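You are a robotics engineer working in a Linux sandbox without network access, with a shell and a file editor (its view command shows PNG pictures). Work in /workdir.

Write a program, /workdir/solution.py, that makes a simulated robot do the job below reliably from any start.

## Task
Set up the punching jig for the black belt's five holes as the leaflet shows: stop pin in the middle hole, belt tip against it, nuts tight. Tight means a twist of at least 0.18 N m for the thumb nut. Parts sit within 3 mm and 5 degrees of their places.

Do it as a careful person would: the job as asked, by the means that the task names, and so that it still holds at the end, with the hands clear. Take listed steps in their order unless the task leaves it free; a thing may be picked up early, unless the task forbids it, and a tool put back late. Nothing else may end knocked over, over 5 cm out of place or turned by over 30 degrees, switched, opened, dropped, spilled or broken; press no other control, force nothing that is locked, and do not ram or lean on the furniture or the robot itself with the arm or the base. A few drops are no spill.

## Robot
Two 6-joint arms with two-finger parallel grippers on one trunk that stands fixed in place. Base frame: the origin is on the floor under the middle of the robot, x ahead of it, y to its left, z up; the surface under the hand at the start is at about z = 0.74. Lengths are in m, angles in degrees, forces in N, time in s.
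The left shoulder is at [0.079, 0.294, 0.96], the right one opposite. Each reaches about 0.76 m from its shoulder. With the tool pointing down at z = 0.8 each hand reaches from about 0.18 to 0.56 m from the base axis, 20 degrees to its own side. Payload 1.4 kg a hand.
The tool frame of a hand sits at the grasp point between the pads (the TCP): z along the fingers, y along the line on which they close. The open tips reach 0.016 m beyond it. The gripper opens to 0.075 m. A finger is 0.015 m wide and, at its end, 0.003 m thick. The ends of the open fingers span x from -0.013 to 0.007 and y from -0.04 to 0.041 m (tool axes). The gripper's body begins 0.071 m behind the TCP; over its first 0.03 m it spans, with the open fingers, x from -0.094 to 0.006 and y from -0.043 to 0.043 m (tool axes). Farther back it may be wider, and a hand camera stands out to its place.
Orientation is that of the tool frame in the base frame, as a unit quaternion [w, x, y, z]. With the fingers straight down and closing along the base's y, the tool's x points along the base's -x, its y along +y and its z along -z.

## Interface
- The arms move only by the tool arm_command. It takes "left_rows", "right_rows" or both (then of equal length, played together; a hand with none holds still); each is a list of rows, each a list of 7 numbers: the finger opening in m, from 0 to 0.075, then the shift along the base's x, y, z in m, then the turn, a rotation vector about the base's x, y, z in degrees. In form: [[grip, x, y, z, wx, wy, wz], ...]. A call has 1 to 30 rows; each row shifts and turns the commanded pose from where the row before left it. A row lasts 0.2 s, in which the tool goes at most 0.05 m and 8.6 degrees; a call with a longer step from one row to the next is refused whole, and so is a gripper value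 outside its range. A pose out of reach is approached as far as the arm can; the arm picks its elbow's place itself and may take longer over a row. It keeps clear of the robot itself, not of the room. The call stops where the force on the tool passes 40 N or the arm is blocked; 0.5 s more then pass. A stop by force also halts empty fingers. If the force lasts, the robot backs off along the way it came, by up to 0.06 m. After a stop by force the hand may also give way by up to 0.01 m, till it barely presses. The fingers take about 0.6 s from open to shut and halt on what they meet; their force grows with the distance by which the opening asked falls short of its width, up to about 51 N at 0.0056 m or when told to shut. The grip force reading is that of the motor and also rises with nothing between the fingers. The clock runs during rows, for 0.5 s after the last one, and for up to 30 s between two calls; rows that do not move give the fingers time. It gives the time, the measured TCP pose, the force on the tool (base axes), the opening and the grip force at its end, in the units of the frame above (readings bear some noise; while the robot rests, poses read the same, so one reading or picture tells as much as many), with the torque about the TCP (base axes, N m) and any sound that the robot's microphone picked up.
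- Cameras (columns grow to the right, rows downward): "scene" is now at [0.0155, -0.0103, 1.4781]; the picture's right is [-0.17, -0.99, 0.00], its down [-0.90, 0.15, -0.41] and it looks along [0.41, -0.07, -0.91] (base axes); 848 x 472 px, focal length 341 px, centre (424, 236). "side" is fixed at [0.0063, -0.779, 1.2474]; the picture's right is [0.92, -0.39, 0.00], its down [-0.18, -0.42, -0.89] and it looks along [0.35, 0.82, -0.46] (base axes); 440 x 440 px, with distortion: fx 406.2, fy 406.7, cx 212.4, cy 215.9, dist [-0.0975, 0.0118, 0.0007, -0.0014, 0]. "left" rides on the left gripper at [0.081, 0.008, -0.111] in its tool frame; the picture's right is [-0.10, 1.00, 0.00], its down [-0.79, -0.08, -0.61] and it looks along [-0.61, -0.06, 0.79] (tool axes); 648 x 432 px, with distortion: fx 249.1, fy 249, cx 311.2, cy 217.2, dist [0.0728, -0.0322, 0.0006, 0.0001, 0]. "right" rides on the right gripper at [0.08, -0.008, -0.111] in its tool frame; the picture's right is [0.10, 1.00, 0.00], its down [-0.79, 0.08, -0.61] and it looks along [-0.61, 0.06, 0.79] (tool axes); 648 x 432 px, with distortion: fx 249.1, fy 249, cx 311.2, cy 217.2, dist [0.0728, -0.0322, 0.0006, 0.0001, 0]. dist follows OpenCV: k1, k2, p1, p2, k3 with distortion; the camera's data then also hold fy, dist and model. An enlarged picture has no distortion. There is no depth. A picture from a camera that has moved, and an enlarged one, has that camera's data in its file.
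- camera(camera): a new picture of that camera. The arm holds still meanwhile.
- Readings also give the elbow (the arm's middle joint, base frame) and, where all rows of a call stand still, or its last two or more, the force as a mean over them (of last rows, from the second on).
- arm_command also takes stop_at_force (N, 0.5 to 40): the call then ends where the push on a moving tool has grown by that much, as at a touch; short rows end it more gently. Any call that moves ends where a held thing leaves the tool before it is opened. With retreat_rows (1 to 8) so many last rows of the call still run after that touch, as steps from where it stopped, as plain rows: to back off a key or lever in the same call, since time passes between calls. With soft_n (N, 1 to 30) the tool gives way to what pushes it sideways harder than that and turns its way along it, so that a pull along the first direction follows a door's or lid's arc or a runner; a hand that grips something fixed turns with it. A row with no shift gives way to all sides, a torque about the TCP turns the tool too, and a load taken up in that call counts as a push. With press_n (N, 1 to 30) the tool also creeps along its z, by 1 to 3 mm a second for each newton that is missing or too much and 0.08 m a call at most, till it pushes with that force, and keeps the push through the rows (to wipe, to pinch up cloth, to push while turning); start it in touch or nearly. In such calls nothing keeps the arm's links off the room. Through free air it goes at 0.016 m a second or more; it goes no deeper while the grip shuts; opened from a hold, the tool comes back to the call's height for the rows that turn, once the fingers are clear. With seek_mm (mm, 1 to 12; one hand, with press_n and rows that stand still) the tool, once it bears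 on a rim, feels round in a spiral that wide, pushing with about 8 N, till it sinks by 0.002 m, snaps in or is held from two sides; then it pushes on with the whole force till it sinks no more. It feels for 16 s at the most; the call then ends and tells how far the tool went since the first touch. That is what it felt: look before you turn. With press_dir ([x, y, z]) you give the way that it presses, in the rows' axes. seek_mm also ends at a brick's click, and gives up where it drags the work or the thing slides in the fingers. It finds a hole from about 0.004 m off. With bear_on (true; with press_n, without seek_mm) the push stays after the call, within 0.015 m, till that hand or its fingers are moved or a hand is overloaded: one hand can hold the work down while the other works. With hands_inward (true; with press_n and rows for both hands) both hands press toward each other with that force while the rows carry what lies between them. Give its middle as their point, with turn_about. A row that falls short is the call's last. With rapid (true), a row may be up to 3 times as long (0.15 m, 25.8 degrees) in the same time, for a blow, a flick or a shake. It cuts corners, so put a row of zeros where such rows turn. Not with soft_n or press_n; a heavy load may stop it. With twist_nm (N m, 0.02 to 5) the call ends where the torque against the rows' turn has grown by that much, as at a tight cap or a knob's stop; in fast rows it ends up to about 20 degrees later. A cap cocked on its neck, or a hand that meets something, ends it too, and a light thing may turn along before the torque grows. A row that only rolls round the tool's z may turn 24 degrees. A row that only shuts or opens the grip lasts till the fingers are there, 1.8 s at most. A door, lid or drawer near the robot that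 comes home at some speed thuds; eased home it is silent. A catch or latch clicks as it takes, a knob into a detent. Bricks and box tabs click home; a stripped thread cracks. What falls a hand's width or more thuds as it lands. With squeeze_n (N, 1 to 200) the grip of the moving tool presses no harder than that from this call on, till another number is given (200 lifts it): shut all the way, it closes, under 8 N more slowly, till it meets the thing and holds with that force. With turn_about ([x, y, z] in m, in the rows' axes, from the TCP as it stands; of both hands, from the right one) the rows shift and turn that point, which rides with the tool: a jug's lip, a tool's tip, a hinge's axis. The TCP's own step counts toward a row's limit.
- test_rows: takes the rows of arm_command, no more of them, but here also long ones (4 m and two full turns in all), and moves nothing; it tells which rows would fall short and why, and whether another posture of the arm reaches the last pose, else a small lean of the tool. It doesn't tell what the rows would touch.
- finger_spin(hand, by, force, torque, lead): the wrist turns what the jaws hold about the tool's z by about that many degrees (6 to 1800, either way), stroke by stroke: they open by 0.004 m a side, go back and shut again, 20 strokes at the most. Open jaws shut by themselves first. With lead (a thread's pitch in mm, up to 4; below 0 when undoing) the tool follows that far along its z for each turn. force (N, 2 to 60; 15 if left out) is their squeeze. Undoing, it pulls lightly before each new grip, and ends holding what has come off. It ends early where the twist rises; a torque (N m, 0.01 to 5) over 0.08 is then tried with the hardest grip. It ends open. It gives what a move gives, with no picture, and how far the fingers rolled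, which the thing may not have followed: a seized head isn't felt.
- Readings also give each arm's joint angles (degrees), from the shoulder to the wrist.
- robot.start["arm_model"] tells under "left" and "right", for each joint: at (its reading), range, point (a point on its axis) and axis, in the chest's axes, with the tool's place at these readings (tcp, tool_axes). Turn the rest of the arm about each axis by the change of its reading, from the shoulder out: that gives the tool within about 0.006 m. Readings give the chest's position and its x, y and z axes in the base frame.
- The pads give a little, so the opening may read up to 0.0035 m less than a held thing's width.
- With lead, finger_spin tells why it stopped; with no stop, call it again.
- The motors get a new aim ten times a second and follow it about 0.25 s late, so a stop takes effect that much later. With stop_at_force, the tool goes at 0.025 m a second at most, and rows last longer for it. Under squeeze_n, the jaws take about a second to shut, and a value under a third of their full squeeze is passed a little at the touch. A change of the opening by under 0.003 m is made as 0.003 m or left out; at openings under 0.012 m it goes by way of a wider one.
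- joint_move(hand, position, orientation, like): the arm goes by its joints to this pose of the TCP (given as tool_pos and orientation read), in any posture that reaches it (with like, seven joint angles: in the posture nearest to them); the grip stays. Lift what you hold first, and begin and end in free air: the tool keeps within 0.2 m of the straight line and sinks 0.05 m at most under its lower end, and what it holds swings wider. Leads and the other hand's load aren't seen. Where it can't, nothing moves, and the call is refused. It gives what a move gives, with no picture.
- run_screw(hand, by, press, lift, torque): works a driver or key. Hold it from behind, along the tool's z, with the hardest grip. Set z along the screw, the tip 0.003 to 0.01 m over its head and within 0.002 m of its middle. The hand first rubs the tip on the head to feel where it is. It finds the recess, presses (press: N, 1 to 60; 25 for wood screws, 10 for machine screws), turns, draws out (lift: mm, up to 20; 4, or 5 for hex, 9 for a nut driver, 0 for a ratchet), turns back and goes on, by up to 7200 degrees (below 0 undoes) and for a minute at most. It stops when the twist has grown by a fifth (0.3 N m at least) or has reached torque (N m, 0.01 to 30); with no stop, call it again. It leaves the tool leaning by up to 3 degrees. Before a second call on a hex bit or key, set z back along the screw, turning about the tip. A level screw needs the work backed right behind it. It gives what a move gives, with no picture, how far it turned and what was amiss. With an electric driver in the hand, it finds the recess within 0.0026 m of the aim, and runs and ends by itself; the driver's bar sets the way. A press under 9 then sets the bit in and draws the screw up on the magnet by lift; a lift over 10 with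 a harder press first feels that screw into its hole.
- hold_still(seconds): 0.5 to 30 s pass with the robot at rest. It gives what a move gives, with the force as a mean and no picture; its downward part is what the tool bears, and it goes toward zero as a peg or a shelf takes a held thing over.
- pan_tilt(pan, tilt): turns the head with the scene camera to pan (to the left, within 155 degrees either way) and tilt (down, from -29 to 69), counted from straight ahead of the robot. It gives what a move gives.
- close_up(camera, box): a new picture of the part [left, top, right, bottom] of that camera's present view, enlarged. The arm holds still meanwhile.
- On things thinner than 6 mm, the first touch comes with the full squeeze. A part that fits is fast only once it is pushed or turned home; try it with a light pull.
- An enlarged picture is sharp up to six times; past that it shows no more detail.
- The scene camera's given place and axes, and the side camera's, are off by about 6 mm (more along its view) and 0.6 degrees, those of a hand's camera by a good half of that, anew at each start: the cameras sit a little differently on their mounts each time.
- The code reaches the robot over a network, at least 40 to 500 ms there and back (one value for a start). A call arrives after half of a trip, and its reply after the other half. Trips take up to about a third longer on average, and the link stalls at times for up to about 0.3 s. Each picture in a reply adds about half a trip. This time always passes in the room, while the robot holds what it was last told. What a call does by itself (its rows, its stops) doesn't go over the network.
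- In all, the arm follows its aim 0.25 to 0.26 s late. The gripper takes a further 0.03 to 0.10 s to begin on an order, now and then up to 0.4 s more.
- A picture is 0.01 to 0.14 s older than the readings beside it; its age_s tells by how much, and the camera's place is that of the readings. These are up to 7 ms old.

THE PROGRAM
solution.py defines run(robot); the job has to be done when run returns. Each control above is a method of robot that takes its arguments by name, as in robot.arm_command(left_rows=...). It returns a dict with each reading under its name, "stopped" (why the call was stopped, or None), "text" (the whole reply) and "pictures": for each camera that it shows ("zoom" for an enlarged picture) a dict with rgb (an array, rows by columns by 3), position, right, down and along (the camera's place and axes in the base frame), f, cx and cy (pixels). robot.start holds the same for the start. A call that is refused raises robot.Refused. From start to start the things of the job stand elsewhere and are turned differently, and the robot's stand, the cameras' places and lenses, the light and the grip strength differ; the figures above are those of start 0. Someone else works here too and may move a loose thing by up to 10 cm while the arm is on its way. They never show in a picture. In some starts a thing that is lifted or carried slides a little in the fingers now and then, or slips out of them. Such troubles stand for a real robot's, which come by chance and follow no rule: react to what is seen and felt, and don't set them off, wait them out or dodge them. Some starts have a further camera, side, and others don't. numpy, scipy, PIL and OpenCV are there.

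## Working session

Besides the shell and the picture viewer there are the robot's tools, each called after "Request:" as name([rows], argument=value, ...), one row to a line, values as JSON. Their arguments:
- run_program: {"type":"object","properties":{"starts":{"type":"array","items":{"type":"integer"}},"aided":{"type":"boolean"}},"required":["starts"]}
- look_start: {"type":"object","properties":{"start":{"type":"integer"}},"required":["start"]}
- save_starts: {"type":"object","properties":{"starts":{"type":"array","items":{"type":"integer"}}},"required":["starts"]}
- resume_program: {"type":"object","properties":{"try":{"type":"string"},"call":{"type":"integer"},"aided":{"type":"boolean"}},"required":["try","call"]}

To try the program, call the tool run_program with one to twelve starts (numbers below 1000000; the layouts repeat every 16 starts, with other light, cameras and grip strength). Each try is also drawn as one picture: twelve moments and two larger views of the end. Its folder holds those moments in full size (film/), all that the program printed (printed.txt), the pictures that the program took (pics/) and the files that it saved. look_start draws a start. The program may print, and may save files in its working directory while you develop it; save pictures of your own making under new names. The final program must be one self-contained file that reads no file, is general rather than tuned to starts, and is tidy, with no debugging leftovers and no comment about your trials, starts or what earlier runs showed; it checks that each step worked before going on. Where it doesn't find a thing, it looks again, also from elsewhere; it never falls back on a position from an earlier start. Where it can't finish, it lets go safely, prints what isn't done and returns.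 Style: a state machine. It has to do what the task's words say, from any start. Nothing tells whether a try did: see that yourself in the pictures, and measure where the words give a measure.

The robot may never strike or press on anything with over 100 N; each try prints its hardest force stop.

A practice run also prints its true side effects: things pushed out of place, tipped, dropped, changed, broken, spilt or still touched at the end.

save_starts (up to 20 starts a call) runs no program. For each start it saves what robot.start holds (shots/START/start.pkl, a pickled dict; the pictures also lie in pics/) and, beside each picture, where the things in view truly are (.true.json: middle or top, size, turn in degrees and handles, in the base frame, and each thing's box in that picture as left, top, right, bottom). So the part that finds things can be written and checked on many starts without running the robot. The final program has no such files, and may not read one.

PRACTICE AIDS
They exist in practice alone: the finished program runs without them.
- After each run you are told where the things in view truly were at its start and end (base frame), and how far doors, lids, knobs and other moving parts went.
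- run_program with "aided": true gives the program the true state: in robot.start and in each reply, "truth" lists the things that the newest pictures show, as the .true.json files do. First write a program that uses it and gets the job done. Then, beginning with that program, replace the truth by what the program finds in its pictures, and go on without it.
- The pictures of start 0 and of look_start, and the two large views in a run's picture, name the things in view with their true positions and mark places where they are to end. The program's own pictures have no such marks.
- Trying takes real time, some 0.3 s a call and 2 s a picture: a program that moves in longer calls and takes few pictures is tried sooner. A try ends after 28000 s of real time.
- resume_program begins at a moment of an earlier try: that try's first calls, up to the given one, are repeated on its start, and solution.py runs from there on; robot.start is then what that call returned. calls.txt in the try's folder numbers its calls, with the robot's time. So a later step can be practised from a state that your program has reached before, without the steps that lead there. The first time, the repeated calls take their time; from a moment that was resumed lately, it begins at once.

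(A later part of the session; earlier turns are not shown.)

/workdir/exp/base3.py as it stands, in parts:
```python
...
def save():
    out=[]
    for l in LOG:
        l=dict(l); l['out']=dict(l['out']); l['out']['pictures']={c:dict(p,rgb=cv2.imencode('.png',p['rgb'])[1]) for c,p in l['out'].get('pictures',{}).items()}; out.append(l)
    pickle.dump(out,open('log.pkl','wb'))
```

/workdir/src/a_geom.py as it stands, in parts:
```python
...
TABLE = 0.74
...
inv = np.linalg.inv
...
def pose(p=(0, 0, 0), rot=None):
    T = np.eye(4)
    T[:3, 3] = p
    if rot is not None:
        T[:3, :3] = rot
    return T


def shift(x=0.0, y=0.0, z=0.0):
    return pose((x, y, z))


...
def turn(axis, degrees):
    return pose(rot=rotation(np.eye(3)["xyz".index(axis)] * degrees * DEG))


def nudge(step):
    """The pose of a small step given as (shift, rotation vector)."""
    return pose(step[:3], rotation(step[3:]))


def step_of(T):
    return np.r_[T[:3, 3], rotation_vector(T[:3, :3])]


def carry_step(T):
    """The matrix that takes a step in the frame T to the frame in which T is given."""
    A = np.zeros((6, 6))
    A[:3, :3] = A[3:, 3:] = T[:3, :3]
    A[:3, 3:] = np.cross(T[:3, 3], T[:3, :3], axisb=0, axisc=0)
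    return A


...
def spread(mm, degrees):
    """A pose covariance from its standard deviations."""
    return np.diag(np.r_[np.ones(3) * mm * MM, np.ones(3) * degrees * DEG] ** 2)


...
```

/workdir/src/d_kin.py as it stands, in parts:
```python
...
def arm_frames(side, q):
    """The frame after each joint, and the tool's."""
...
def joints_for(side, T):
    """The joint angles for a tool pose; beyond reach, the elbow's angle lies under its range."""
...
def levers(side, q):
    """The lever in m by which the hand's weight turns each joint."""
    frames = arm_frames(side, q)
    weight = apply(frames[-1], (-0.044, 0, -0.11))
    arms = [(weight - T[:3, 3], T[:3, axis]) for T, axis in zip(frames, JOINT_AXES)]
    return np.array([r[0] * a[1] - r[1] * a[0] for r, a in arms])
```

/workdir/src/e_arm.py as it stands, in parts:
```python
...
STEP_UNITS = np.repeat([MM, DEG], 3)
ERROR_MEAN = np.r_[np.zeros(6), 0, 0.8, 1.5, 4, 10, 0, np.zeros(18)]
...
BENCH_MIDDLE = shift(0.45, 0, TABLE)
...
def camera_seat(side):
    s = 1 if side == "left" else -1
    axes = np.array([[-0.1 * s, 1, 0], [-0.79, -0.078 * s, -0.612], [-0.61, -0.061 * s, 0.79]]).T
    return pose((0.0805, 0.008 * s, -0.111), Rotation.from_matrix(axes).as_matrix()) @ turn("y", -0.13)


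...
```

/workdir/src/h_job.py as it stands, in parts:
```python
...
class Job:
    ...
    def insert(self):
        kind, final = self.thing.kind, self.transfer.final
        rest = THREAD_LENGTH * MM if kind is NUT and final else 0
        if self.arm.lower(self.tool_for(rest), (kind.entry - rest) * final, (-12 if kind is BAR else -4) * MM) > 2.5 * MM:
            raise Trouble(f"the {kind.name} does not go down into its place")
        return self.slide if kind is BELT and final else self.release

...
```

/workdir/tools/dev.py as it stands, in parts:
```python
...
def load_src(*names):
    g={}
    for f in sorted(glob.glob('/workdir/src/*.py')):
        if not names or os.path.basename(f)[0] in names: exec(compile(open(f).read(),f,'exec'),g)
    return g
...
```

```bash
cd /workdir && cat tools/dev.py tools/mont.py; cat /tmp/plan.py; cat /tmp/det.py; ls runs; ls runs/015_start2 runs/015_start2/snap
```

```text
import sys,json,glob,pickle,os
from PIL import Image
def load_src(*names):
    g={}
    for f in sorted(glob.glob('/workdir/src/*.py')):
        if not names or os.path.basename(f)[0] in names: exec(compile(open(f).read(),f,'exec'),g)
    return g
import numpy as np, cv2
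def pic(f):
    f=f if f.endswith('.png') else glob.glob(f+'*.png')[0]
    p=json.load(open(f[:-4]+'.json')); p['rgb']=np.array(Image.open(f).convert('RGB')); return p
def overlay(g,view,items,others=(),sc=1,text=''):
    im=cv2.resize(view.rgb,None,fx=sc,fy=sc,interpolation=cv2.INTER_CUBIC)
    for solids,T in items:
        e=g['visible_edges'](view,solids,T,others)
        if len(e.points)==0: continue
        uv,n=g['edge_normals'](e,T); off,m=g['edge_offsets'](e,T,3)
        for p,o,k in zip(uv,off,m):
            c=(0,255,0) if k>0.2 and abs(o)<1.5 else (255,255,0) if k>0.2 else (255,0,0)
            q=((p+0.5)*sc).astype(int); im[max(q[1]-1,0):q[1]+1,max(q[0]-1,0):q[0]+1]=c
    cv2.putText(im,text,(4,14),0,0.45,(255,0,255),1)
    return im
def sheet(ims,out,cols=3,sc=1):
    ims=[cv2.resize(i,None,fx=sc,fy=sc,interpolation=cv2.INTER_AREA) for i in ims]
    w=max(i.shape[1] for i in ims);h=max(i.shape[0] for i in ims);rows=(len(ims)+cols-1)//cols
    M=np.zeros((rows*h,cols*w,3),np.uint8)
    for k,i in enumerate(ims): M[k//cols*h:k//cols*h+i.shape[0],k%cols*w:k%cols*w+i.shape[1]]=i
    Image.fromarray(M).save(out)
def load_log(run):
    L=pickle.load(open(f'/workdir/runs/{run}/log.pkl','rb'))
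    for l in L:
        for p in l['out'].get('pictures',{}).values(): p['rgb']=cv2.imdecode(p['rgb'],1)
    return L
def bundle(g,make,D,items,free,iters=4):
    """items: list of [views,T,cov,others]; refines dims D (mm) jointly with the poses."""
    G=type('G',(),g)
    for it in range(iters):
        S=make(D); Sk=[make({**D,k:D[k]+0.05}) for k in free]
        H=np.eye(len(free))*0.3; b=np.zeros(len(free)); rr=[]
        for item in items:
            views,T,cov,others=item[:4]
            r=g['fit'](views,S,T,cov,others); item[1]=T=r.pose
            A=[];B=[];O=[];W=[]
            for v in views:
                eye=g['apply'](np.linalg.inv(T),v.eye)
                e=g['visible_edges'](v,S,T,others)
                if len(e.points)<8: continue
                off,m=g['edge_offsets'](e,T,4 if it<2 else 3); Jp=g['edge_jacobian'](e,T); uv,n=g['edge_normals'](e,T)
                # which solid/edge does each point belong to: nearest dense sample
                from scipy.spatial import cKDTree
                def dense(SS,ref):
                    out=[]
                    for s,s0 in zip(SS,ref):
                        if hasattr(s,'rims'):
                            rims=s.rims[1:] if s.flat else s.rims
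                            P=[s.rim(z,rad,90)[0] for z,rad in rims]
                            if not s.flat: P+=[P[0]+(P[1]-P[0])*t for t in np.linspace(0.03,0.97,16)]
                            out+=P
                        else:
                            out+=[a+(c-a)*np.linspace(0.002,0.998,120)[:,None] for a,c in s.lines]
                    return np.vstack(out)
                P0=dense(S,S); idx=cKDTree(P0).query(e.points)[1]
                Jd=np.stack([((v.project(g['apply'](T,e.points+(dense(s,S)[idx]-P0[idx])))-uv)*n).sum(1)/0.05 for s in Sk],1)
                A.append(Jp);B.append(Jd);O.append(off);W.append(m/(1+(off/2)**2)**2)
            if not A: continue
            A,B,O,W=np.vstack(A),np.vstack(B),np.hstack(O),np.hstack(W)
            Hp=A.T@(A*W[:,None])+np.linalg.inv(cov+1e-12*np.eye(6))*(item[4] if len(item)>4 else 1); C=B.T@(A*W[:,None])
            H+=B.T@(B*W[:,None])-C@np.linalg.solve(Hp,C.T); b+=B.T@(W*O)-C@np.linalg.solve(Hp,A.T@(W*O))
            rr.append((r.quality,np.sqrt(np.average(O**2,weights=W))))
        d=np.linalg.solve(H,b)
        for k,x in zip(free,d): D[k]+=x
        print(it,np.mean(rr,0).round(3),np.min(rr,0).round(2),{k:round(float(D[k]),2) for k in free})
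    return D
def fit_items(g,run,name,pick=None):
    L=load_log(run); F=pickle.load(open(f'/workdir/runs/{run}/fits.pkl','rb')); out=[]
    for f in F:
        if f['name']!=name or (pick and not pick(f)): continue
        views=[g['View'](list(L[c-1]['out']['pictures'].values())[0],cam) for c,cam in f['cams']]
        st=L[f['call']-1]['state']; others=[]
        for n,k,T in f['others']:
            if n=='hand' and k>2:
                side=min(('left','right'),key=lambda s:np.linalg.norm(np.array(st[s+'_tool_pos'])-T[:3,3])); others.append((g['hand_solids'](st[side+'_grip_width']),T))
            elif n=='jig' and name!='jig': others.append((g['JIG'].solids,T))
        out.append([views,f['fit'][0],f['cov'],others,1,f['n']])
    return out
import sys,numpy as np
from PIL import Image,ImageDraw
out=sys.argv[1];cols=int(sys.argv[2]);sc=float(sys.argv[3]);fs=sys.argv[4:]
ims=[Image.open(f).convert('RGB') for f in fs]
ims=[i.resize((int(i.width*sc),int(i.height*sc)),Image.LANCZOS) for i in ims]
w=max(i.width for i in ims);h=max(i.height for i in ims)
rows=(len(ims)+cols-1)//cols
M=Image.new('RGB',(w*cols,h*rows))
for k,i in enumerate(ims):
    ImageDraw.Draw(i).text((3,3),'/'.join(fs[k].split('/')[-3:]),fill=(255,0,255))
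    M.paste(i,((k%cols)*w,(k//cols)*h))
M.save(out)
import sys,time; sys.path.insert(0,'/workdir/tools')
from dev import *
g=load_src(); globals().update(g)
np.set_printoptions(precision=3,suppress=True,linewidth=170)
NAMES={'punching pad':PAD,'stop pin':PIN,'pointed belt blank':BELT,'punch guide':GUIDE,'striking bar':BAR,'thumb nut':NUT,'drive punch':PUNCH}
def truth(s):
    seen={}
    for f in glob.glob(f'/workdir/shots/{s%16}/pics/*.true.json'):
        for x in json.load(open(f))['things']: seen[(x['name'],tuple(x['centre']))]=x
    return list(seen.values())
def setup(s):
    class R: start=pickle.load(open(f'/workdir/shots/{s}/start.pkl','rb'))
    link=Link(R); arms=[Arm(link,h) for h in('left','right')]; b=Bench(link); tr=truth(s)
    pu=sorted([x['centre'] for x in tr if x['name']=='drive punch'],key=lambda c:-c[1]); c=pu[2]
    b.jig=shift(c[0]-0.075,c[1]+0.284,TABLE)@turn('z',-90); b.furniture={RACK:shift(c[0],c[1],TABLE)@turn('z',-90),HOLDER:shift(c[0]-0.09,c[1]+0.049,TABLE)@turn('z',-90)}
    tr.sort(key=lambda x:-x['centre'][1])
    for t in b.things:
        x=next((x for x in tr if NAMES.get(x['name']) is t.kind),None)
        if x is None: print('missing',t.kind.name); continue
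        tr.remove(x); t.pose=pose(x['centre'])@turn('z',x['yaw'])
        if x['tilt']: t.pose=t.pose@turn('z',90)@turn('y',90)
    b.clutter=np.full((250,450),TABLE,np.float32); i=int((b.jig[0,3]+0.175+0.1)/0.004); j=int((b.jig[1,3]+0.9)/0.004); b.clutter[i:,j-48:j+48]=1.04
    return arms,b
if __name__=='__main__':
  for s in map(int,sys.argv[1:]):
    arms,b=setup(s); out=[]; t0=time.time()
    for t in b.things:
        try:
          for k in range(3):
            if t.pose is None: break
            p=plan_transfer(arms,t,b.goal(t),b.relief(t)); tilt=np.degrees(np.arctan2(-p.grip[2,0],-p.grip[2,2]))
            out.append('%s:%s%+.0f/m%.0f,%.0f%s'%(t.kind.name[-5:],p.arm.side[0],tilt,p.arm.margin(p.source@p.grip),p.arm.margin(p.target@p.grip),'' if p.final else '*RELAY'))
            t.pose=p.target
            if p.final: break
        except Trouble as e: out.append('FAIL '+t.kind.name)
        t.pose=b.goal(t); t.placed=True
    print(s,'%.0fs'%(time.time()-t0),*out,flush=True)
import sys,time; sys.path.insert(0,'/workdir/tools')
from dev import *
g=load_src(); globals().update(g)
np.set_printoptions(precision=2,suppress=True,linewidth=170)
NAMES={'punching pad':PAD,'stop pin':PIN,'pointed belt blank':BELT,'punch guide':GUIDE,'striking bar':BAR,'thumb nut':NUT}
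def truth(s):
    seen={}
    for f in glob.glob(f'/workdir/shots/{s%16}/pics/*.true.json'):
        for x in json.load(open(f))['things']: seen[(x['name'],tuple(x['centre']))]=x
    return list(seen.values())
STAT={}
for s in (0,1,6,7,10,11,13,15):
    V=[View(p) for l in load_log(f'008_start{s}') for c,p in l['out']['pictures'].items() if c=='zoom']
    tr=truth(s); t0=time.time()
    G=search(V[1],JIG,[]); F=[fit([V[1]],JIG.solids,T,world_spread(T,[5,5,8],[.7,.7,4])) for sc,T in G[:4]]
    j=max(F,key=lambda f:f.quality); J=shift(*j.pose[:2,3],TABLE)@turn('z',heading(j.pose))
    print(s,'jig',[round(x[0],2) for x in G],[round(f.quality,2) for f in F],j.pose[:3,3]*1000,heading(J))
    for v in V: v.camera=J@inv(j.pose)@v.camera
    known=[(JIG.solids,J),([box(-100,165,-440,440,820,885,'hand')],np.eye(4))]
    for kind in (RACK,PAD,PIN,BELT,GUIDE,NUT,BAR):
        t0=time.time(); out=[]
        G=[(sc,T,v) for v in (V[0],V[2]) for sc,T in search(v,kind,known)]; G.sort(key=lambda x:-x[0]); t1=time.time()-t0
        for sc,T,v in G[:7]:
            f=fit([v],kind.solids,T,world_spread(T,[3,3,1.5],[.3,.3,4]),known)
            d=min([norm(np.array(x['centre'])-f.pose[:3,3]) for x in tr if NAMES.get(x['name']) is kind]+[.999])
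            out.append('%.2f/%.2f@%d'%(sc,f.quality,d*1000))
            if (d<0.03 or kind is RACK) and f.quality>0.6:
                P=apply(f.pose,kind.skin); uv=v.project(P); uv=uv[v.inside(uv)]; rays=unit(np.c_[(uv-v.centre)/v.f,np.ones(len(uv))]@v.camera[:3,:3].T)
                m=cast(v.eye,rays,[(kind.solids,f.pose)])[1]; er=cv2.erode(silhouette(v,kind.solids,f.pose,np.zeros(2),v.size),np.ones((3,3),np.uint8)); ok=er[uv[:,1].astype(int),uv[:,0].astype(int)]>0
                t=lookup(v.tone,uv[None])[0]-table_tone(v)
                STAT.setdefault(kind.name,[]).append(t[(m==kind.colour)&ok])
                if kind is RACK and len(known)==2: known.append((RACK.solids,f.pose))
        print('  ',kind.name,len(G),'%.1fs'%t1,*out)
for k,v in STAT.items(): v=np.vstack(v); print(k,np.median(v,0),v.std(0))
002_start4
003_start1
004_start1
005_start1
006_start1
006_start13
006_start2
006_start4
007_start1
008_start0
008_start1
008_start10
008_start11
008_start13
008_start15
008_start6
008_start7
009_start10
010_start0
011_start0
011_start1
012_start0
013_start0
014_start0
015_start0
015_start2
runs/015_start2:
calls.txt
debug.txt
film
film.png
fits
fits.pkl
log.pkl
pics
printed.txt
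snap
solution.py

runs/015_start2/snap:
0064_plan.pkl
0075_recover.pkl
0087_plan.pkl
0107_align.pkl
0112_insert.pkl
0123_release.pkl
0136_plan.pkl
0158_align.pkl
0169_insert.pkl
0181_release.pkl
0193_plan.pkl
0215_align.pkl
0223_insert.pkl
0241_release.pkl
0251_plan.pkl
0270_align.pkl
0276_insert.pkl
0287_recover.pkl
0289_align.pkl
0294_insert.pkl
0306_recover.pkl
0308_align.pkl
0313_insert.pkl
0324_recover.pkl
0326_align.pkl
0332_insert.pkl
0344_recover.pkl
0346_align.pkl
0353_insert.pkl
0364_recover.pkl
0366_align.pkl
0372_insert.pkl
0383_recover.pkl
0385_align.pkl
0393_insert.pkl
```

```bash
cd /workdir && sed -n 1,75p runs/015_start2/debug.txt | cut -c1-200 | grep -v "fit" ; sed -n 60,80p runs/015_start2/calls.txt | cut -c1-220
```

```text
0 == prepare None t=0
17 == calibrate None t=10
20   settle 1 calls, left [ 1.05  0.12  0.23 -0.1   0.03 -0.22]
25   settle 1 calls, left [ 0.22  0.79 -0.7  -0.38  0.05  0.18]
30   settle 1 calls, left [ 0.64  0.84 -0.6   0.   -0.01  0.22]
33   settle 0 calls, left [-0.32  1.28 -1.87  0.11  0.08 -0.09]
39   settle 1 calls, left [-0.12 -0.07 -0.59  0.13  0.11 -0.07]
42   settle 2 calls, left [ 0.54 -0.41  1.18  0.29 -0.01 -0.18]
46   settle 1 calls, left [ 0.08  0.33 -0.51 -0.06 -0.22  0.12]
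49   settle 0 calls, left [ 0.97 -0.35  1.5  -0.43 -0.16  0.36]
53   settle 1 calls, left [ 0.35  0.23 -0.52  0.44 -0.23 -0.16]
59   settle 1 calls, left [ 0.03 -0.21  0.04 -0.15  0.04  0.06]
59    cal left [ 1.05 -0.03 -0.25  0.59 -1.02 -2.8   0.    1.7   0.79  3.31  9.65  0.   -0.95 -3.23 -3.75  0.01 -0.08 -0.04  2.21 -0.8   1.06  0.03 -0.04  0.24  0.   -0.    0.   -0.
 -0.   -0.  ]
59    cal right [ -0.55  -0.73   0.15  -4.06   1.7   -4.45   0.     0.4   -0.64   4.99   9.94   0.     2.37  -1.53  -2.84  -0.15  -0.09   0.14 -14.36  -6.27  -0.25  -0.03  -0.02  -0.27
  -0.    -0.     0.    -0.     0.     0.  ]
59 == survey None t=120
64 == plan None t=120
64    plan right tilt -0 pinch [-8.   0.   2.5] open 0.039 final True [51. 75. 36. 69. -0. 41.] [  15.   33.  113.   33.   -0. -105.]
64 == approach pad t=120
70   settle 4 calls, left [ 7.07  7.62  6.62  0.4  -0.27 -0.12]
75    TROUBLE the right arm was stopped: stopped in row 2 (right hand): the force on the tool passed its limit at 50 N (the readings are from after the stop); the commanded pose is now the measured on
75 == recover pad t=143
78 == survey pad t=147
81   settle 0 calls, left [-0.43  0.03 -1.27 -0.08  0.4   0.25]
60 120.1 s camera
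61 120.3 s close_up
62 120.6 s close_up
63 121.3 s close_up
64 122.2 s close_up
65 130.6 s arm_command
66 132.2 s arm_command
67 134.3 s arm_command
68 135.5 s arm_command
69 136.8 s arm_command
70 137.9 s arm_command
71 138.1 s close_up
72 139.5 s arm_command
73 140.6 s arm_command
74 141.6 s arm_command
75 142.7 s arm_command
76 144.0 s arm_command
77 145.9 s arm_command
78 147.3 s arm_command
79 150.7 s arm_command
80 157.3 s arm_command
```

View /workdir/runs/015_start2/film.png

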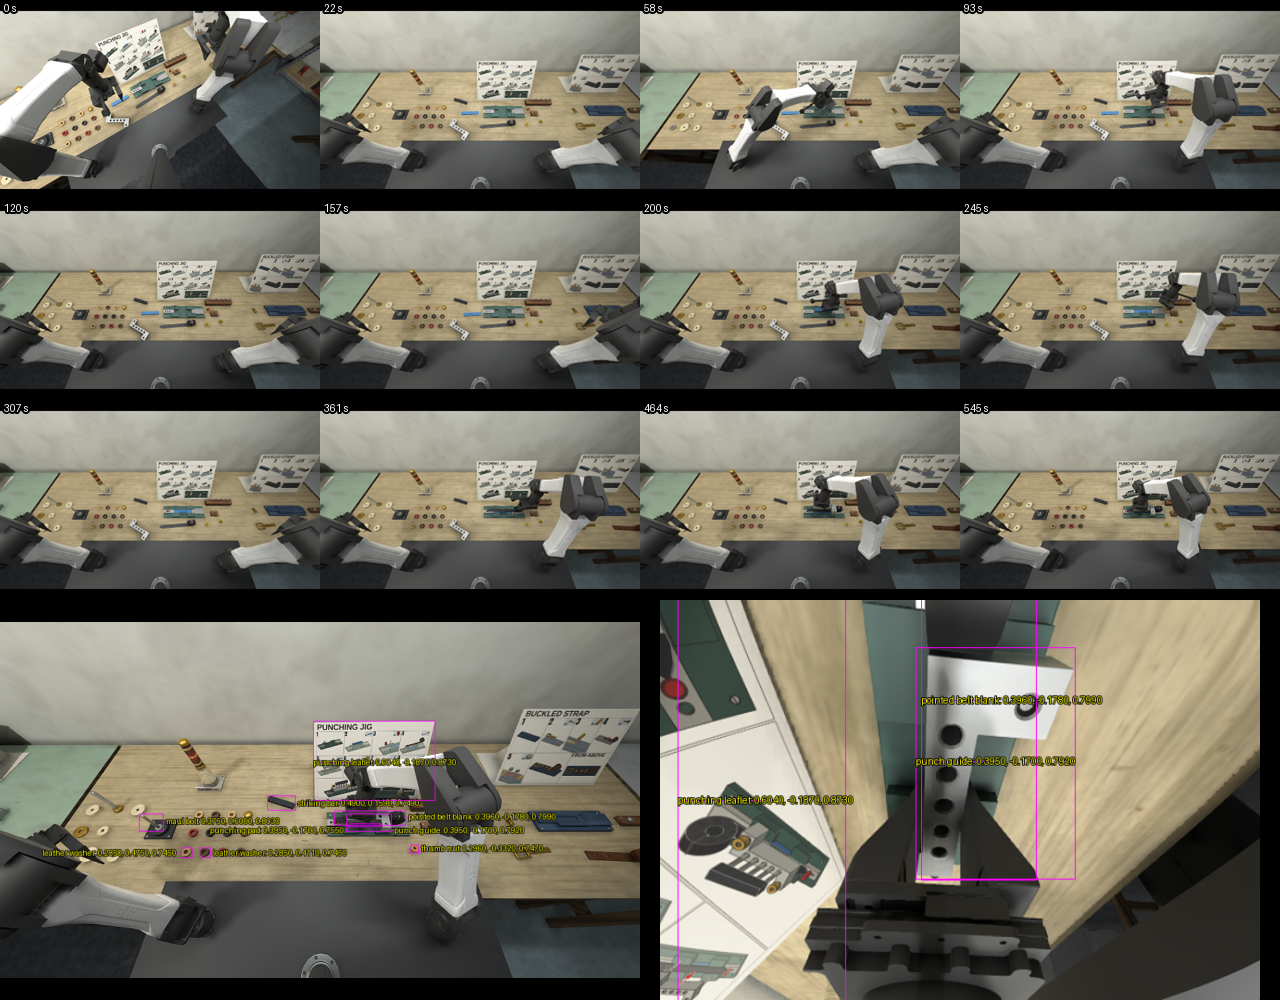

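```bash
cd /workdir && cat > /tmp/a.py <<'E'
import sys; sys.path.insert(0,'/workdir/tools')
from dev import *
np.set_printoptions(precision=3,suppress=True,linewidth=200)
run,a,b,side=sys.argv[1],int(sys.argv[2]),int(sys.argv[3]),sys.argv[4]
L=pickle.load(open(f'/workdir/runs/{run}/log.pkl','rb'))
for l in L[a-1:b]:
    o=l['out']
    if l['name']!='arm_command': print(l['n'],l['name']); continue
    r=np.array(l['args'].get(side+'_rows',[[0]*7]))
    print(l['n'],len(r),'sum',(r[:,1:4].sum(0)*1e3).round(1),r[:,4:].sum(0).round(1),'pos',np.array(o[side+'_tool_pos']),'F',o[side+'_ft_force'],'q',o[side+'_joint angles'],'elb',o[side+'_elbow'],o['stopped'], [x for x in o['text'].split('\n') if 'short' in x or 'sound' in x or 'body' in x])
E
python /tmp/a.py 015_start2 65 80 right; python /tmp/a.py 015_start2 88 96 right;  sed -n 76,100p runs/015_start2/debug.txt | cut -c1-200 | grep -v "step"
```

```text
65 30 sum [210.2 545.2 -72. ] [ -1.3  -8.4 152.3] pos [0.356 0.012 0.911] F [-3.6, -3.3, -1.6] q [51.2, 38.2, 0.0, 69.0, 67.0, 91.4, -45.9] elb [0.1748, -0.1569, 1.167] None []
66 5 sum [ 45.   51.3 -30.1] [-1.1  1.  -0. ] pos [0.399 0.059 0.877] F [3.4, 4.8, -0.3] q [50.9, 68.0, 0.0, 22.4, 86.6, 91.4, -46.3] elb [0.2268, -0.095, 1.059] None []
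67 7 sum [-15.8 -17.2 -96.7] [-8.8  6.8  0.3] pos [0.386 0.047 0.785] F [-0.5, 1.7, 0.4] q [51.2, 80.8, 0.0, 19.0, 86.7, 91.6, -46.4] elb [0.2361, -0.0809, 1.002] None []
68 3 sum [ 0.4 -0.8 -0.1] [-0.1 -0.  -0.1] pos [0.387 0.048 0.783] F [-1.9, -1.4, 1.8] q [51.2, 82.2, 0.0, 16.7, 87.7, 91.7, -46.4] elb [0.236, -0.0809, 0.9961] None []
69 3 sum [ 5.4  6.3 19.5] [ 1.9 -1.6 -0.1] pos [0.393 0.056 0.802] F [-0.7, -0.8, 0.6] q [51.2, 79.9, 0.0, 16.4, 87.1, 91.8, -46.4] elb [0.235, -0.0821, 1.0062] None []
70 2 sum [-0.  -0.5 -0.9] [-0.   0.2 -0.1] pos [0.389 0.05  0.799] F [0.9, 1.4, -3.0] q [51.2, 80.5, 0.0, 16.2, 88.4, 91.8, -46.4] elb [0.236, -0.0811, 1.0039] None []
71 close_up
72 3 sum [ -9.1 -10.6 -31.7] [-3.2  2.6 -0.1] pos [0.386 0.045 0.773] F [-1.1, -1.2, 4.5] q [51.1, 83.3, 0.0, 16.9, 87.2, 91.6, -46.3] elb [0.2368, -0.0801, 0.991] None []
73 2 sum [ -9.7 -10.  -20.1] [-3.   2.5  0.1] pos [0.382 0.038 0.761] F [0.7, 3.6, 15.3] q [51.4, 84.0, 0.0, 19.0, 86.6, 93.0, -46.4] elb [0.2359, -0.0792, 0.9881] None []
74 2 sum [ -7.5  -5.6 -10.6] [-1.   2.5 -0.5] pos [0.386 0.042 0.76 ] F [-1.8, 3.8, 30.5] q [51.5, 83.1, 0.0, 20.7, 84.3, 93.3, -46.4] elb [0.2359, -0.079, 0.992] None []
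75 2 sum [-10.4  -8.1  -8. ] [-1.5  3.3 -0.6] pos [0.396 0.05  0.769] F [1.2, 3.2, 10.1] q [51.5, 80.2, 0.0, 23.9, 80.5, 94.4, -46.7] elb [0.2351, -0.0811, 1.0051] stopped in row 2 (right hand): the force on the tool passed its limit at 50 N (the readings are from after the stop); the commanded pose is now the measured one []
76 2 sum [0. 0. 0.] [0. 0. 0.] pos [0.395 0.046 0.769] F [1.9, 4.2, 10.6] q [51.3, 80.9, 0.0, 22.9, 81.9, 94.5, -46.7] elb [0.235, -0.0811, 1.0021] None []
77 6 sum [-5.8 -7.3 14.4] [-1.7  1.4 -0. ] pos [0.384 0.037 0.777] F [-1.9, -2.2, -0.1] q [51.3, 82.6, 0.0, 18.2, 88.6, 93.3, -46.8] elb [0.2359, -0.08, 0.994] None []
78 2 sum [0. 0. 0.] [0. 0. 0.] pos [0.383 0.035 0.775] F [0.1, 0.2, -0.5] q [51.3, 82.7, 0.0, 18.5, 88.7, 93.3, -46.9] elb [0.2359, -0.08, 0.994] None []
79 10 sum [ 20.1  26.1 111.1] [10.9 -8.4 -0. ] pos [0.401 0.061 0.886] F [0.8, 1.2, 0.4] q [51.3, 68.4, 0.0, 19.5, 88.0, 93.0, -47.0] elb [0.2262, -0.093, 1.057] None []
80 30 sum [-215.5 -584.7   89.7] [   2.6    6.3 -140.8] pos [ 0.186 -0.523  0.976] F [0.6, 0.2, 0.2] q [-57.0, 9.1, 0.0, 96.4, 78.2, 91.6, -14.4] elb [0.0939, -0.3521, 1.2209] None []
88 30 sum [212.2 544.4 -64.5] [ -2.   -9.1 153.1] pos [0.358 0.012 0.919] F [-3.3, -2.9, -1.8] q [51.2, 37.2, 0.0, 68.9, 67.2, 91.7, -46.7] elb [0.1731, -0.1599, 1.1699] None []
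89 5 sum [ 45.9  51.7 -30.2] [-1.2  1.  -0. ] pos [0.399 0.059 0.883] F [3.8, 4.8, -0.3] q [50.9, 66.8, 0.0, 23.1, 86.5, 91.8, -47.0] elb [0.226, -0.096, 1.064] None []
90 6 sum [-13.  -17.6 -77.6] [-6.2  5.3  0.3] pos [0.391 0.047 0.812] F [2.3, 1.9, 0.5] q [50.8, 70.1, 0.0, 33.7, 79.2, 91.5, -47.4] elb [0.2299, -0.0919, 1.0502] None []
91 2 sum [-4.6 -5.9 -6.4] [-1.4  0.9 -0.1] pos [0.386 0.041 0.805] F [-0.1, -0.4, 0.6] q [50.7, 69.4, 0.0, 37.0, 78.3, 91.6, -47.5] elb [0.2292, -0.0931, 1.053] None []
92 close_up
93 3 sum [  3.2   3.6 -31. ] [-0.1 -0.1 -0.3] pos [0.388 0.043 0.775] F [-1.2, -1.1, 0.5] q [50.7, 72.7, 0.0, 37.3, 74.8, 91.6, -47.4] elb [0.2321, -0.089, 1.038] None []
94 2 sum [ 0.7  1.  -0.5] [ 0.  -0.1 -0.2] pos [0.389 0.044 0.774] F [-0.3, -1.6, -0.2] q [50.8, 72.7, 0.0, 37.4, 74.3, 91.8, -47.4] elb [0.2321, -0.0893, 1.0391] None []
95 close_up
96 2 sum [-0.2  0.5 -0.1] [-0.1  0.2 -0.1] pos [0.389 0.045 0.774] F [0.6, 0.6, 0.0] q [50.8, 73.2, 0.0, 36.5, 74.6, 91.8, -47.0] elb [0.232, -0.0891, 1.0361] None []
87 == plan pad t=159
87    plan right tilt -0 pinch [-8.   0.   2.5] open 0.039 final True [51. 67. 52. 61. -0. 42.] [  15.   33.  113.   33.   -0. -105.]
87 == approach pad t=159
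91   settle 2 calls, left [ 0.22  0.76  0.51 -0.07 -0.07  0.01]
92   fit 60 H pad q0.97 103 [ 3.26  3.02  3.52  0.42  0.03 -0.29]
94   settle 2 calls, left [ 0.32 -0.09 -0.02 -0.09  0.24 -0.28]
95   fit 61 H pad q0.96 127 [-0.66  0.8  -0.17  0.39 -0.01  0.09]
96   settle 1 calls, left [-0.54 -0.01  0.51 -0.1   0.23  0.06]
96 == grasp pad t=179
100   lower -> -0.7 off [-0.51 -0.59 -0.68]
103   fit 62 H pad q0.84 107 [ 0.02  0.19 -0.44  0.59  0.03  0.17]
103    grip 0.0241 50.5 None Tz -0.01
103 == carry pad t=186
107   settle 1 calls, left [ 0.46  0.72  0.08 -0.18 -0.15  0.22]
107 == align pad t=200
109   fit 63 H jig q0.81 451 [ 0.48 -0.25 -0.49  0.22 -0.1  -0.09]
109   fit 64 H pad q0.93 174 [ 0.02  0.38  0.8   0.22 -0.01  0.08]
110   settle 1 calls, left [ 0.17 -0.46 -0.4  -0.19 -0.15  0.13]
112   fit 65 H jig q0.75 524 [-0.27  0.72 -0.01  0.08 -0.06  0.01]
112   fit 66 H pad q0.94 178 [-0.06 -0.02  0.3  -0.31 -0.   -0.06]
112 == insert pad t=203
```

```bash
cd /workdir && cat > /tmp/b.py <<'E'
import sys; sys.path.insert(0,'/workdir/tools')
from dev import *
g=load_src(); globals().update(g)
from scipy.optimize import least_squares
np.set_printoptions(precision=2,suppress=True,linewidth=200)
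def data(run):
    L=pickle.load(open(f'/workdir/runs/{run}/log.pkl','rb')); F=pickle.load(open(f'/workdir/runs/{run}/fits.pkl','rb'))
    out={'left':[],'right':[]}; seat={'left':[],'right':[]}; J=None
    for f in F:
        if f['name'] not in('jig','finger') or f['fit'][2]<0.6: continue
        c,cam=f['cams'][0]; l=L[c-1]; side=l['args']['camera']
        if side=='scene': J=f['fit'][0]; continue
        st=l['state']; R=pose(st[side+'_tool_pos'],Rotation.from_quat(np.roll(st[side+'_orientation'],-1)).as_matrix())
        (out if f['name']=='jig' else seat)[side].append((joints_for(side,R),inv(cam)@f['fit'][0],f['fit'][1],f['T0']))
    return out,seat,J
for run,XY in (('015_start2',(0.395,-0.170)),('011_start1',None),('011_start0',None),('015_start0',None)):
    out,seat,J=data(run)
    s=int(run.split('start')[1]); 
    seen={}
    for f in glob.glob(f'/workdir/shots/{s%16}/pics/*.true.json'):
        for x in json.load(open(f))['things']: seen[(x['name'],tuple(x['centre']))]=x
    pu=sorted([x['centre'] for x in seen.values() if x['name']=='drive punch'],key=lambda c:-c[1]); c=pu[2]
    JT=shift(c[0]-0.075,c[1]+0.284,TABLE)@turn('z',-90)
    print(run,'scene jig err',(J[:3,3]-JT[:3,3])*1e3)
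    for side in out:
        D=out[side]; S=seat[side]; N=camera_seat(side)
        def model(p,q):
            q=q+p[:6]+p[6:12]*levers(side,q)
            return BENCH_MIDDLE@nudge(p[18:24]*STEP_UNITS)@inv(BENCH_MIDDLE)@arm_frames(side,q)[-1]@nudge(p[24:30]*STEP_UNITS)
        for name,sd in (('stand0',np.r_[[3]*6,0.01,1,2,3,4,.01,3,3,3,.2,.2,.2,[.01]*6,[.01]*6]),('stand',np.r_[[3]*6,0.01,1,2,3,4,.01,3,3,3,.2,.2,.2,8,8,2,.05,.05,.5,[.01]*6]),('tool',np.r_[[3]*6,0.01,1,2,3,4,.01,3,3,3,.2,.2,.2,[.01]*6,8,8,8,3,3,3])):
            def res(p,show=False):
                r=[];rs=[]
                C=N@nudge(p[12:18]*STEP_UNITS)
                for q,M,cov,T0 in D:
                    T=model(p,q); e=step_of(inv(JT)@T@C@M); A=carry_step(inv(JT)@T)
                    W=A@spread(0.6,0.13)@A.T+cov*2; r.append(np.linalg.solve(np.linalg.cholesky(W),e)); rs.append(e/STEP_UNITS)
                for q,M,cov,T0 in S:
                    e=step_of(C@M); r.append(np.linalg.solve(np.linalg.cholesky(cov*2+spread(.15,.04)),e))
                if show: return np.sqrt((np.array(rs)**2).mean(0))
                return np.r_[np.hstack(r),(p-np.r_[ERROR_MEAN[:24],np.zeros(6)])/sd]
            o=least_squares(res,np.r_[ERROR_MEAN[:24],np.zeros(6)])
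            p=o.x; print('  ',side,len(D),name,'cost %.0f'%(2*o.cost),'z',p[:6],'sag',p[7:11],'seat',p[12:15],'stand',p[[18,19,20,23]],'tool',p[24:],'rms',res(p,True))
E
python /tmp/b.py
```

```text
015_start2 scene jig err [ 2.61 -1.05  6.48]
   left 4 stand0 cost 31 z [ 1.07  0.11 -0.86  1.05 -1.03 -2.62] sag [1.69 1.15 3.08 8.87] seat [-0.99 -3.23 -3.75] stand [-0. -0.  0.  0.] tool [ 0. -0.  0. -0. -0.  0.] rms [0.46 0.19 1.28 0.3  0.09 0.05]
   left 4 stand cost 30 z [ 1.1   0.17 -0.82  0.96 -1.08 -2.66] sag [1.65 1.18 3.11 8.88] seat [-0.98 -3.23 -3.75] stand [-0.18  0.06  0.62  0.03] tool [ 0. -0.  0. -0. -0.  0.] rms [0.48 0.19 1.22 0.29 0.09 0.05]
   left 4 tool cost 22 z [ 1.16  0.19 -0.82  1.1  -1.09 -1.36] sag [1.43 1.04 3.39 9.24] seat [-0.98 -3.17 -3.74] stand [-0. -0.  0.  0.] tool [ 0.37 -0.17  0.4  -0.07 -0.08  1.38] rms [0.24 0.32 0.96 0.28 0.1  0.05]
   right 28 stand0 cost 1047 z [-0.18 -5.87  5.51 -6.09  1.59 -5.08] sag [ 5.27  0.13  7.41 27.82] seat [ 2.35 -1.5  -2.36] stand [-0.   -0.   -0.   -0.01] tool [-0.01 -0.   -0.    0.   -0.    0.  ] rms [2.78 1.27 1.37 0.17 0.2  0.07]
   right 28 stand cost 77 z [-0.48 -0.86  0.16 -4.44  1.71 -4.57] sag [1.08 0.42 4.31 7.85] seat [ 2.5  -1.82 -2.74] stand [-17.21  -5.59   1.27  -0.21] tool [-0. -0.  0.  0. -0.  0.] rms [0.52 0.23 0.46 0.09 0.06 0.08]
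   right 28 tool cost 693 z [-0.13 -3.93  5.95 -8.48  1.57 -2.71] sag [ 3.53  2.94  2.35 14.35] seat [ 2.13 -1.35 -2.81] stand [-0. -0. -0. -0.] tool [ -2.31   2.13 -11.92   0.12  -0.31   2.48] rms [2.32 1.18 1.29 0.15 0.16 0.09]
011_start1 scene jig err [-4.12  4.89 -1.89]
   left 13 stand0 cost 59 z [-0.35 -1.26 -0.8   0.41  1.66  0.88] sag [3.18 1.82 1.37 3.18] seat [-1.18 -1.97 -3.51] stand [ 0. -0.  0.  0.] tool [ 0.  0.  0.  0.  0. -0.] rms [0.49 0.63 0.48 0.1  0.12 0.09]
   left 13 stand cost 42 z [-0.14 -1.   -0.69  0.22  1.52  0.63] sag [2.52 3.   2.15 6.62] seat [-1.33 -2.01 -3.5 ] stand [ 0.28 -1.91  1.3   0.04] tool [ 0. -0.  0.  0. -0.  0.] rms [0.47 0.58 0.41 0.11 0.08 0.08]
   left 13 tool cost 49 z [-0.38 -1.11 -1.07  0.51  1.66  0.44] sag [2.95 2.37 1.65 4.59] seat [-1.33 -1.94 -3.48] stand [ 0. -0.  0.  0.] tool [ 0.42  0.22  0.18  0.09 -0.   -0.47] rms [0.5  0.58 0.51 0.08 0.11 0.09]
   right 11 stand0 cost 69 z [ 0.48 -1.51  0.79 -0.81 -1.54 -2.38] sag [ 1.73  1.17  4.13 13.45] seat [-3.61 -5.28 -2.5 ] stand [-0. -0. -0. -0.] tool [-0. -0. -0. -0. -0.  0.] rms [0.82 0.66 0.52 0.13 0.07 0.12]
   right 11 stand cost 51 z [ 0.37 -0.6  -0.18 -0.39 -1.51 -2.29] sag [ 1.13  0.59  4.48 10.18] seat [-3.53 -5.31 -2.52] stand [-2.51 -0.91  0.11 -0.02] tool [-0.  0.  0. -0. -0.  0.] rms [0.76 0.58 0.39 0.09 0.04 0.12]
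   right 11 tool cost 56 z [ 0.49 -1.57  0.97 -0.89 -1.56 -1.21] sag [ 1.64  1.03  4.43 12.28] seat [-3.42 -5.31 -2.57] stand [-0. -0. -0.  0.] tool [-0.54  0.33  0.22 -0.11  0.02  1.17] rms [0.79 0.56 0.5  0.09 0.06 0.12]
011_start0 scene jig err [-1.78 -3.86 -8.6 ]
   left 10 stand0 cost 77 z [ 0.25 -1.16  0.58 -0.42  0.92  5.59] sag [1.72 2.06 4.6  6.39] seat [-0.73 -2.52  4.01] stand [-0.  0. -0. -0.] tool [ 0. -0.  0. -0. -0.  0.] rms [0.9  0.75 0.56 0.14 0.21 0.12]
   left 10 stand cost 73 z [ 0.15 -0.56 -0.5   0.09  0.87  5.71] sag [1.37 2.5  5.56 5.32] seat [-0.74 -2.49  4.01] stand [-0.44  1.98 -0.57 -0.04] tool [ 0. -0.  0. -0. -0.  0.] rms [0.95 0.63 0.46 0.14 0.22 0.12]
   left 10 tool cost 62 z [ 0.27 -0.99 -0.15  0.19  0.96  2.93] sag [1.51 2.58 6.72 7.79] seat [-0.7  -2.27  3.98] stand [-0. -0. -0.  0.] tool [ 0.07 -2.85  2.09 -0.03 -0.27 -2.62] rms [0.81 0.61 0.61 0.14 0.19 0.13]
   right 14 stand0 cost 245 z [-0.65  4.21 -6.07  4.96 -1.86  1.85] sag [-3.31  7.27  7.77 -2.97] seat [-2.15  0.22 -0.66] stand [0. 0. 0. 0.] tool [ 0.  0. -0.  0. -0. -0.] rms [1.43 0.89 0.82 0.15 0.27 0.16]
   right 14 stand cost 66 z [ 0.12  0.64 -2.38  4.43 -1.77  0.87] sag [ 0.22  3.78  4.7  10.18] seat [-2.61  0.34 -0.47] stand [10.41  0.43 -3.4   0.2 ] tool [-0. -0. -0. -0. -0.  0.] rms [0.87 0.42 0.49 0.13 0.09 0.11]
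   right 14 tool cost 194 z [-0.73  4.18 -6.4   4.92 -1.8   0.95] sag [-2.93  8.47  7.44 -5.05] seat [-2.51  0.47 -0.54] stand [ 0.  0. -0.  0.] tool [ 0.74  0.39 -1.03  0.13 -0.23 -0.99] rms [1.21 1.02 0.7  0.11 0.27 0.15]
015_start0 scene jig err [-1.74 -3.8  -8.65]
   left 9 stand0 cost 61 z [ 0.22 -0.95  0.33 -0.28  1.03  5.55] sag [ 1.52  2.27  4.64 12.52] seat [-0.93 -2.52  3.97] stand [-0.  0. -0. -0.] tool [ 0. -0. -0. -0. -0.  0.] rms [0.63 0.79 0.51 0.11 0.17 0.12]
   left 9 stand cost 51 z [ 0.21  0.19 -1.82  0.7   0.96  5.58] sag [ 0.97  3.32  5.82 10.76] seat [-0.92 -2.46  3.96] stand [-2.22  2.91 -0.97 -0.03] tool [ 0. -0. -0. -0. -0.  0.] rms [0.58 0.63 0.39 0.1  0.16 0.12]
   left 9 tool cost 48 z [ 0.28 -0.43 -0.16 -0.13  1.02  2.9 ] sag [ 1.27  2.65  5.02 11.18] seat [-0.83 -2.3   3.99] stand [-0.  0. -0. -0.] tool [ 0.01 -2.78 -1.51 -0.13 -0.27 -2.6 ] rms [0.55 0.77 0.48 0.14 0.14 0.12]
   right 7 stand0 cost 133 z [-0.71  3.51 -4.2   4.49 -1.82  1.8 ] sag [-2.4   2.53  8.32  6.23] seat [-2.5   0.18 -0.56] stand [0. 0. 0. 0.] tool [ 0.  0. -0.  0. -0. -0.] rms [1.55 0.79 0.83 0.13 0.36 0.22]
   right 7 stand cost 41 z [ 0.04  0.73 -1.78  4.13 -1.84  0.87] sag [0.36 1.92 3.62 7.56] seat [-2.72  0.3  -0.47] stand [ 9.5   0.3  -1.89  0.19] tool [-0.  0.  0. -0. -0. -0.] rms [0.97 0.32 0.45 0.11 0.09 0.16]
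   right 7 tool cost 84 z [-0.79  3.75 -4.26  4.65 -1.76  0.93] sag [-2.29  1.89  5.84  7.3 ] seat [-2.53  0.44 -0.54] stand [ 0.  0. -0.  0.] tool [ 0.34  1.   -1.39 -0.02 -0.32 -1.04] rms [1.04 0.91 0.79 0.15 0.28 0.19]
```

```bash
cd /workdir; awk '$1>=193 && $1<=251' runs/015_start2/debug.txt | cut -c1-170; ls runs/015_start2/fits | tr '\n' ' ' | cut -c1-1500
```

```text
193   fit 96 S nut q0.79 187 [ 0.74  0.68  0.17 -0.    0.09 -0.  ]
193 == plan stop pin t=308
193    plan right tilt -0 pinch [97.5  0.  10. ] open 0.039 final True [  9.  13. 139.  28.  -0. -94.] [ -6.  26. 114.  41.  -0. -84.]
193 == approach belt t=308
195   settle 1 calls, left [ 0.26  1.65 -1.05  0.08 -0.    0.48]
196   fit 97 H belt q0.96 118 [-0.92 -1.37 -0.01  0.31  0.02 -0.22]
197   settle 1 calls, left [-0.2  -0.04 -0.43  0.08 -0.01  0.  ]
198   fit 98 H belt q0.96 123 [-0.43  1.05  0.24  0.22 -0.09  0.07]
202   settle 4 calls, left [-0.28 -0.31  0.34  0.15 -0.09 -0.24]
202 == grasp belt t=323
203     step [-0.11 -0.12 -5.  ] short [ 0.45  0.41 -0.48] F [-0.6  0.6  0.5] T [ 0.03  0.01 -0.01]
204     step [ 0.11  0.09 -5.  ] short [-0.73  0.21 -0.4 ] F [0.  0.  1.2] T [-0.03 -0.01 -0.02]
205     step [-0.22  0.14 -5.  ] short [ 0.51  0.33 -0.35] F [-0.5  0.3  0.6] T [-0.03  0.02 -0.01]
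206     step [ 0.07  0.22 -5.  ] short [-0.32 -0.86 -0.19] F [ 1.  -0.3  0.6] T [0.   0.01 0.  ]
207     step [-0.08 -0.21 -5.  ] short [ 0.11 -0.85 -0.37] F [ 0.3 -0.5  1.2] T [0.03 0.03 0.04]
208     step [-0.01 -0.47 -5.  ] short [0.74 0.06 0.86] F [-0.9  0.7  0.8] T [0.01 0.04 0.  ]
209     step [ 0.29 -0.25 -1.5 ] short [-0.03 -0.03 -0.54] F [-0.9 -0.4  0.6] T [ 0.    0.02 -0.02]
209   lower -> 0.3 off [-0.41  0.41  0.28]
212   fit 99 H belt q0.97 105 [-0.31 -0.83  0.43  0.37 -0.02  0.19]
212    grip 0.0248 29.6 None Tz -0.01
212 == carry belt t=334
215   settle 1 calls, left [ 0.43  0.88 -0.76  0.08  0.01 -0.1 ]
215 == align belt t=339
217   fit 100 H jig q0.90 463 [ 0.05 -0.37 -0.92  0.01 -0.04 -0.08]
217   fit 101 H belt q0.95 203 [ 0.13 -0.66 -6.45 -3.47 -0.13 -0.06]
221   settle 4 calls, left [ 0.12 -0.51  0.29 -0.09  0.09 -0.08]
223   fit 102 H jig q0.88 479 [-0.12  0.4  -0.25  0.01 -0.05  0.01]
223   fit 103 H belt q0.91 205 [-0.   -0.    0.02  0.05 -0.02  0.02]
223 == insert belt t=344
224     step [-0.02 -0.05 -2.89] short [-1.22  0.36 -1.5 ] F [-0.6  1.1 -0.2] T [0.02 0.04 0.  ]
225     step [-0.5   0.11 -1.5 ] short [-0.41 -0.06  0.53] F [ 0.1 -0.7  1. ] T [ 0.06  0.02 -0.02]
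226     step [-0.47  0.04 -1.5 ] short [ 0.24 -1.49 -0.41] F [ 0.  -0.7  1.7] T [ 0.14 -0.01  0.  ]
227     step [ 0.   0.  -1.5] short [ 0.09  0.3  -1.06] F [-0.1  0.1  1.2] T [0.21 0.01 0.01]
228     step [ 0.   0.  -1.5] short [ 0.5  -0.93 -0.11] F [ 0.  -0.7  1.4] T [ 0.19  0.01 -0.04]
229     step [ 0.   0.  -1.5] short [-0.22  0.22  0.32] F [-1.3 -0.9  0.8] T [0.2  0.01 0.01]
230     step [ 0.   0.  -1.5] short [ 0.1  -0.21 -0.99] F [-0.7 -0.3  3.6] T [0.14 0.01 0.02]
231     step [ 0.   0.  -1.5] short [ 0.1   0.1  -1.08] F [ 0.7 -1.1  6.4] T [ 0.08 -0.04  0.  ]
232     step [0.   0.   2.34] short [0.11 0.   2.  ] F [ 1.5 -1.3  3.4] T [0.1  0.03 0.  ]
232   lower -> -1.2 off [-0.22  1.95 -0.84]
232 == slide belt t=355
233     step [-0.   1.5  0. ] short [-0.5   0.55  0.11] F [-1.3 -0.9  0.4] T [0.18 0.02 0.02]
234     step [-0.   1.5  0. ] short [ 0.1   0.11 -0.13] F [ 2.7 -1.7  1.5] T [0.2  0.04 0.  ]
235     step [-0.   1.5  0. ] short [-0.   -0.07  0.03] F [ 2.2 -2.   3.9] T [0.15 0.03 0.03]
236     step [-0.   1.5  0. ] short [-0.   -0.71 -0.01] F [ 1.1 -1.9  4.1] T [ 0.13 -0.01  0.03]
237     step [-0.   1.5  0. ] short [-0.2   0.24 -0.  ] F [ 1.9 -0.7  1.4] T [ 0.2   0.06 -0.04]
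238     step [-0.   1.5  0. ] short [-0.    0.03  0.1 ] F [ 1.7 -1.7  1.2] T [0.19 0.05 0.  ]
239     step [-0.   1.5  0. ] short [ 0.1   0.23 -0.1 ] F [ 2.6 -1.   1.1] T [0.16 0.04 0.  ]
240     step [-0.   1.5  0. ] short [-0.2   0.03  0.19] F [ 1.4 -1.   1.6] T [0.19 0.05 0.  ]
241     step [0. 0. 0.] short [ 0.   -0.    0.01] F [ 2.4 -0.8  1.2] T [0.16 0.04 0.  ]
241 == release belt t=364
244 == check belt t=369
245   fit 104 H jig q0.79 365 [-0.13 -0.   -0.17 -0.04  0.01  0.03]
246   fit 105 H belt q0.61 121 [ 0.3   1.19  2.83 -0.24  0.35 -0.18]
246 == survey belt t=369
248   settle 0 calls, left [-1.   -1.58  1.18 -0.17  0.22  0.11]
251 == plan belt t=376
251    plan right tilt 10 pinch [ 0.  0. -3.] open 0.038 final True [66. 60. 65. 46. -1. -5.] [ 22.  32. 109.  35.   9.  67.]
251 == approach guide t=376
001_jig.jpg 002_jig.jpg 003_rack.jpg 004_holder.jpg 005_pad.jpg 006_pad.jpg 007_pin.jpg 008_pin.jpg 009_pin.jpg 010_pin.jpg 011_belt.jpg 012_guide.jpg 013_guide.jpg 014_nut.jpg 015_nut.jpg 016_nut.jpg 017_bar.jpg 018_finger.jpg 019_jig.jpg 020_finger.jpg 021_jig.jpg 022_finger.jpg 023_jig.jpg 024_finger.jpg 025_jig.jpg 026_finger.jpg 027_jig.jpg 028_finger.jpg 029_jig.jpg 030_finger.jpg 031_jig.jpg 032_finger.jpg 033_jig.jpg 041_pin.jpg 042_pin.jpg 043_pin.jpg 044_pin.jpg 045_nut.jpg 046_pad.jpg 053_pad.jpg 054_pad.jpg 055_pin.jpg 056_pin.jpg 057_pin.jpg 058_pin.jpg 059_nut.jpg 060_pad.jpg 061_pad.jpg 062_pad.jpg 063_jig.jpg 064_pad.jpg 065_jig.jpg 066_pad.jpg 067_jig.jpg 068_pad.jpg 075_pin.jpg 076_pin.jpg 077_pin.jpg 078_pin.jpg 079_nut.jpg 080_pin.jpg 081_pin.jpg 082_pin.jpg 083_jig.jpg 084_pin.jpg 085_jig.jpg 086_pin.jpg 087_jig.jpg 088_pin.jpg 089_jig.jpg 090_pin.jpg 096_nut.jpg 097_belt.jpg 098_belt.jpg 099_belt.jpg 100_jig.jpg 101_belt.jpg 102_jig.jpg 103_belt.jpg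 104_jig.jpg 105_belt.jpg 110_guide.jpg 111_guide.jpg 112_guide.jpg 113_jig.jpg 114_guide.jpg 115_jig.jpg 116_guide.jpg 117_jig.jpg 118_guide.jpg 119_jig.jpg 120_guide.jpg 121_jig.jpg 122_guide.jpg 123_jig.jpg 124_guide.jpg 125_jig.jpg 126_guide.jpg 127_jig.jpg 128_guide.jpg 129_jig.jpg 130_guide.jpg 131_jig.jpg 132_guide.jpg 133_jig.jpg 134_guide.jpg 135_jig.jpg 136_guide.jpg 137_jig.jpg 138_guide.jpg 139_jig.jpg 140_guide.jpg 
```

```bash
cd /workdir && R=runs/015_start2/fits; python - <<'E'
from PIL import Image
R='/workdir/runs/015_start2/fits/'
M=Image.new('RGB',(1296,432*3))
M.paste(Image.open(R+'098_belt.jpg'),(0,0));M.paste(Image.open(R+'099_belt.jpg'),(648,0));M.paste(Image.open(R+'101_belt.jpg'),(0,432));M.paste(Image.open(R+'103_belt.jpg').crop((648,0,1296,432)),(0,864));M.paste(Image.open(R+'105_belt.jpg'),(648,864))
M.save('/tmp/m.png')
E
```

```text
(no output)
```

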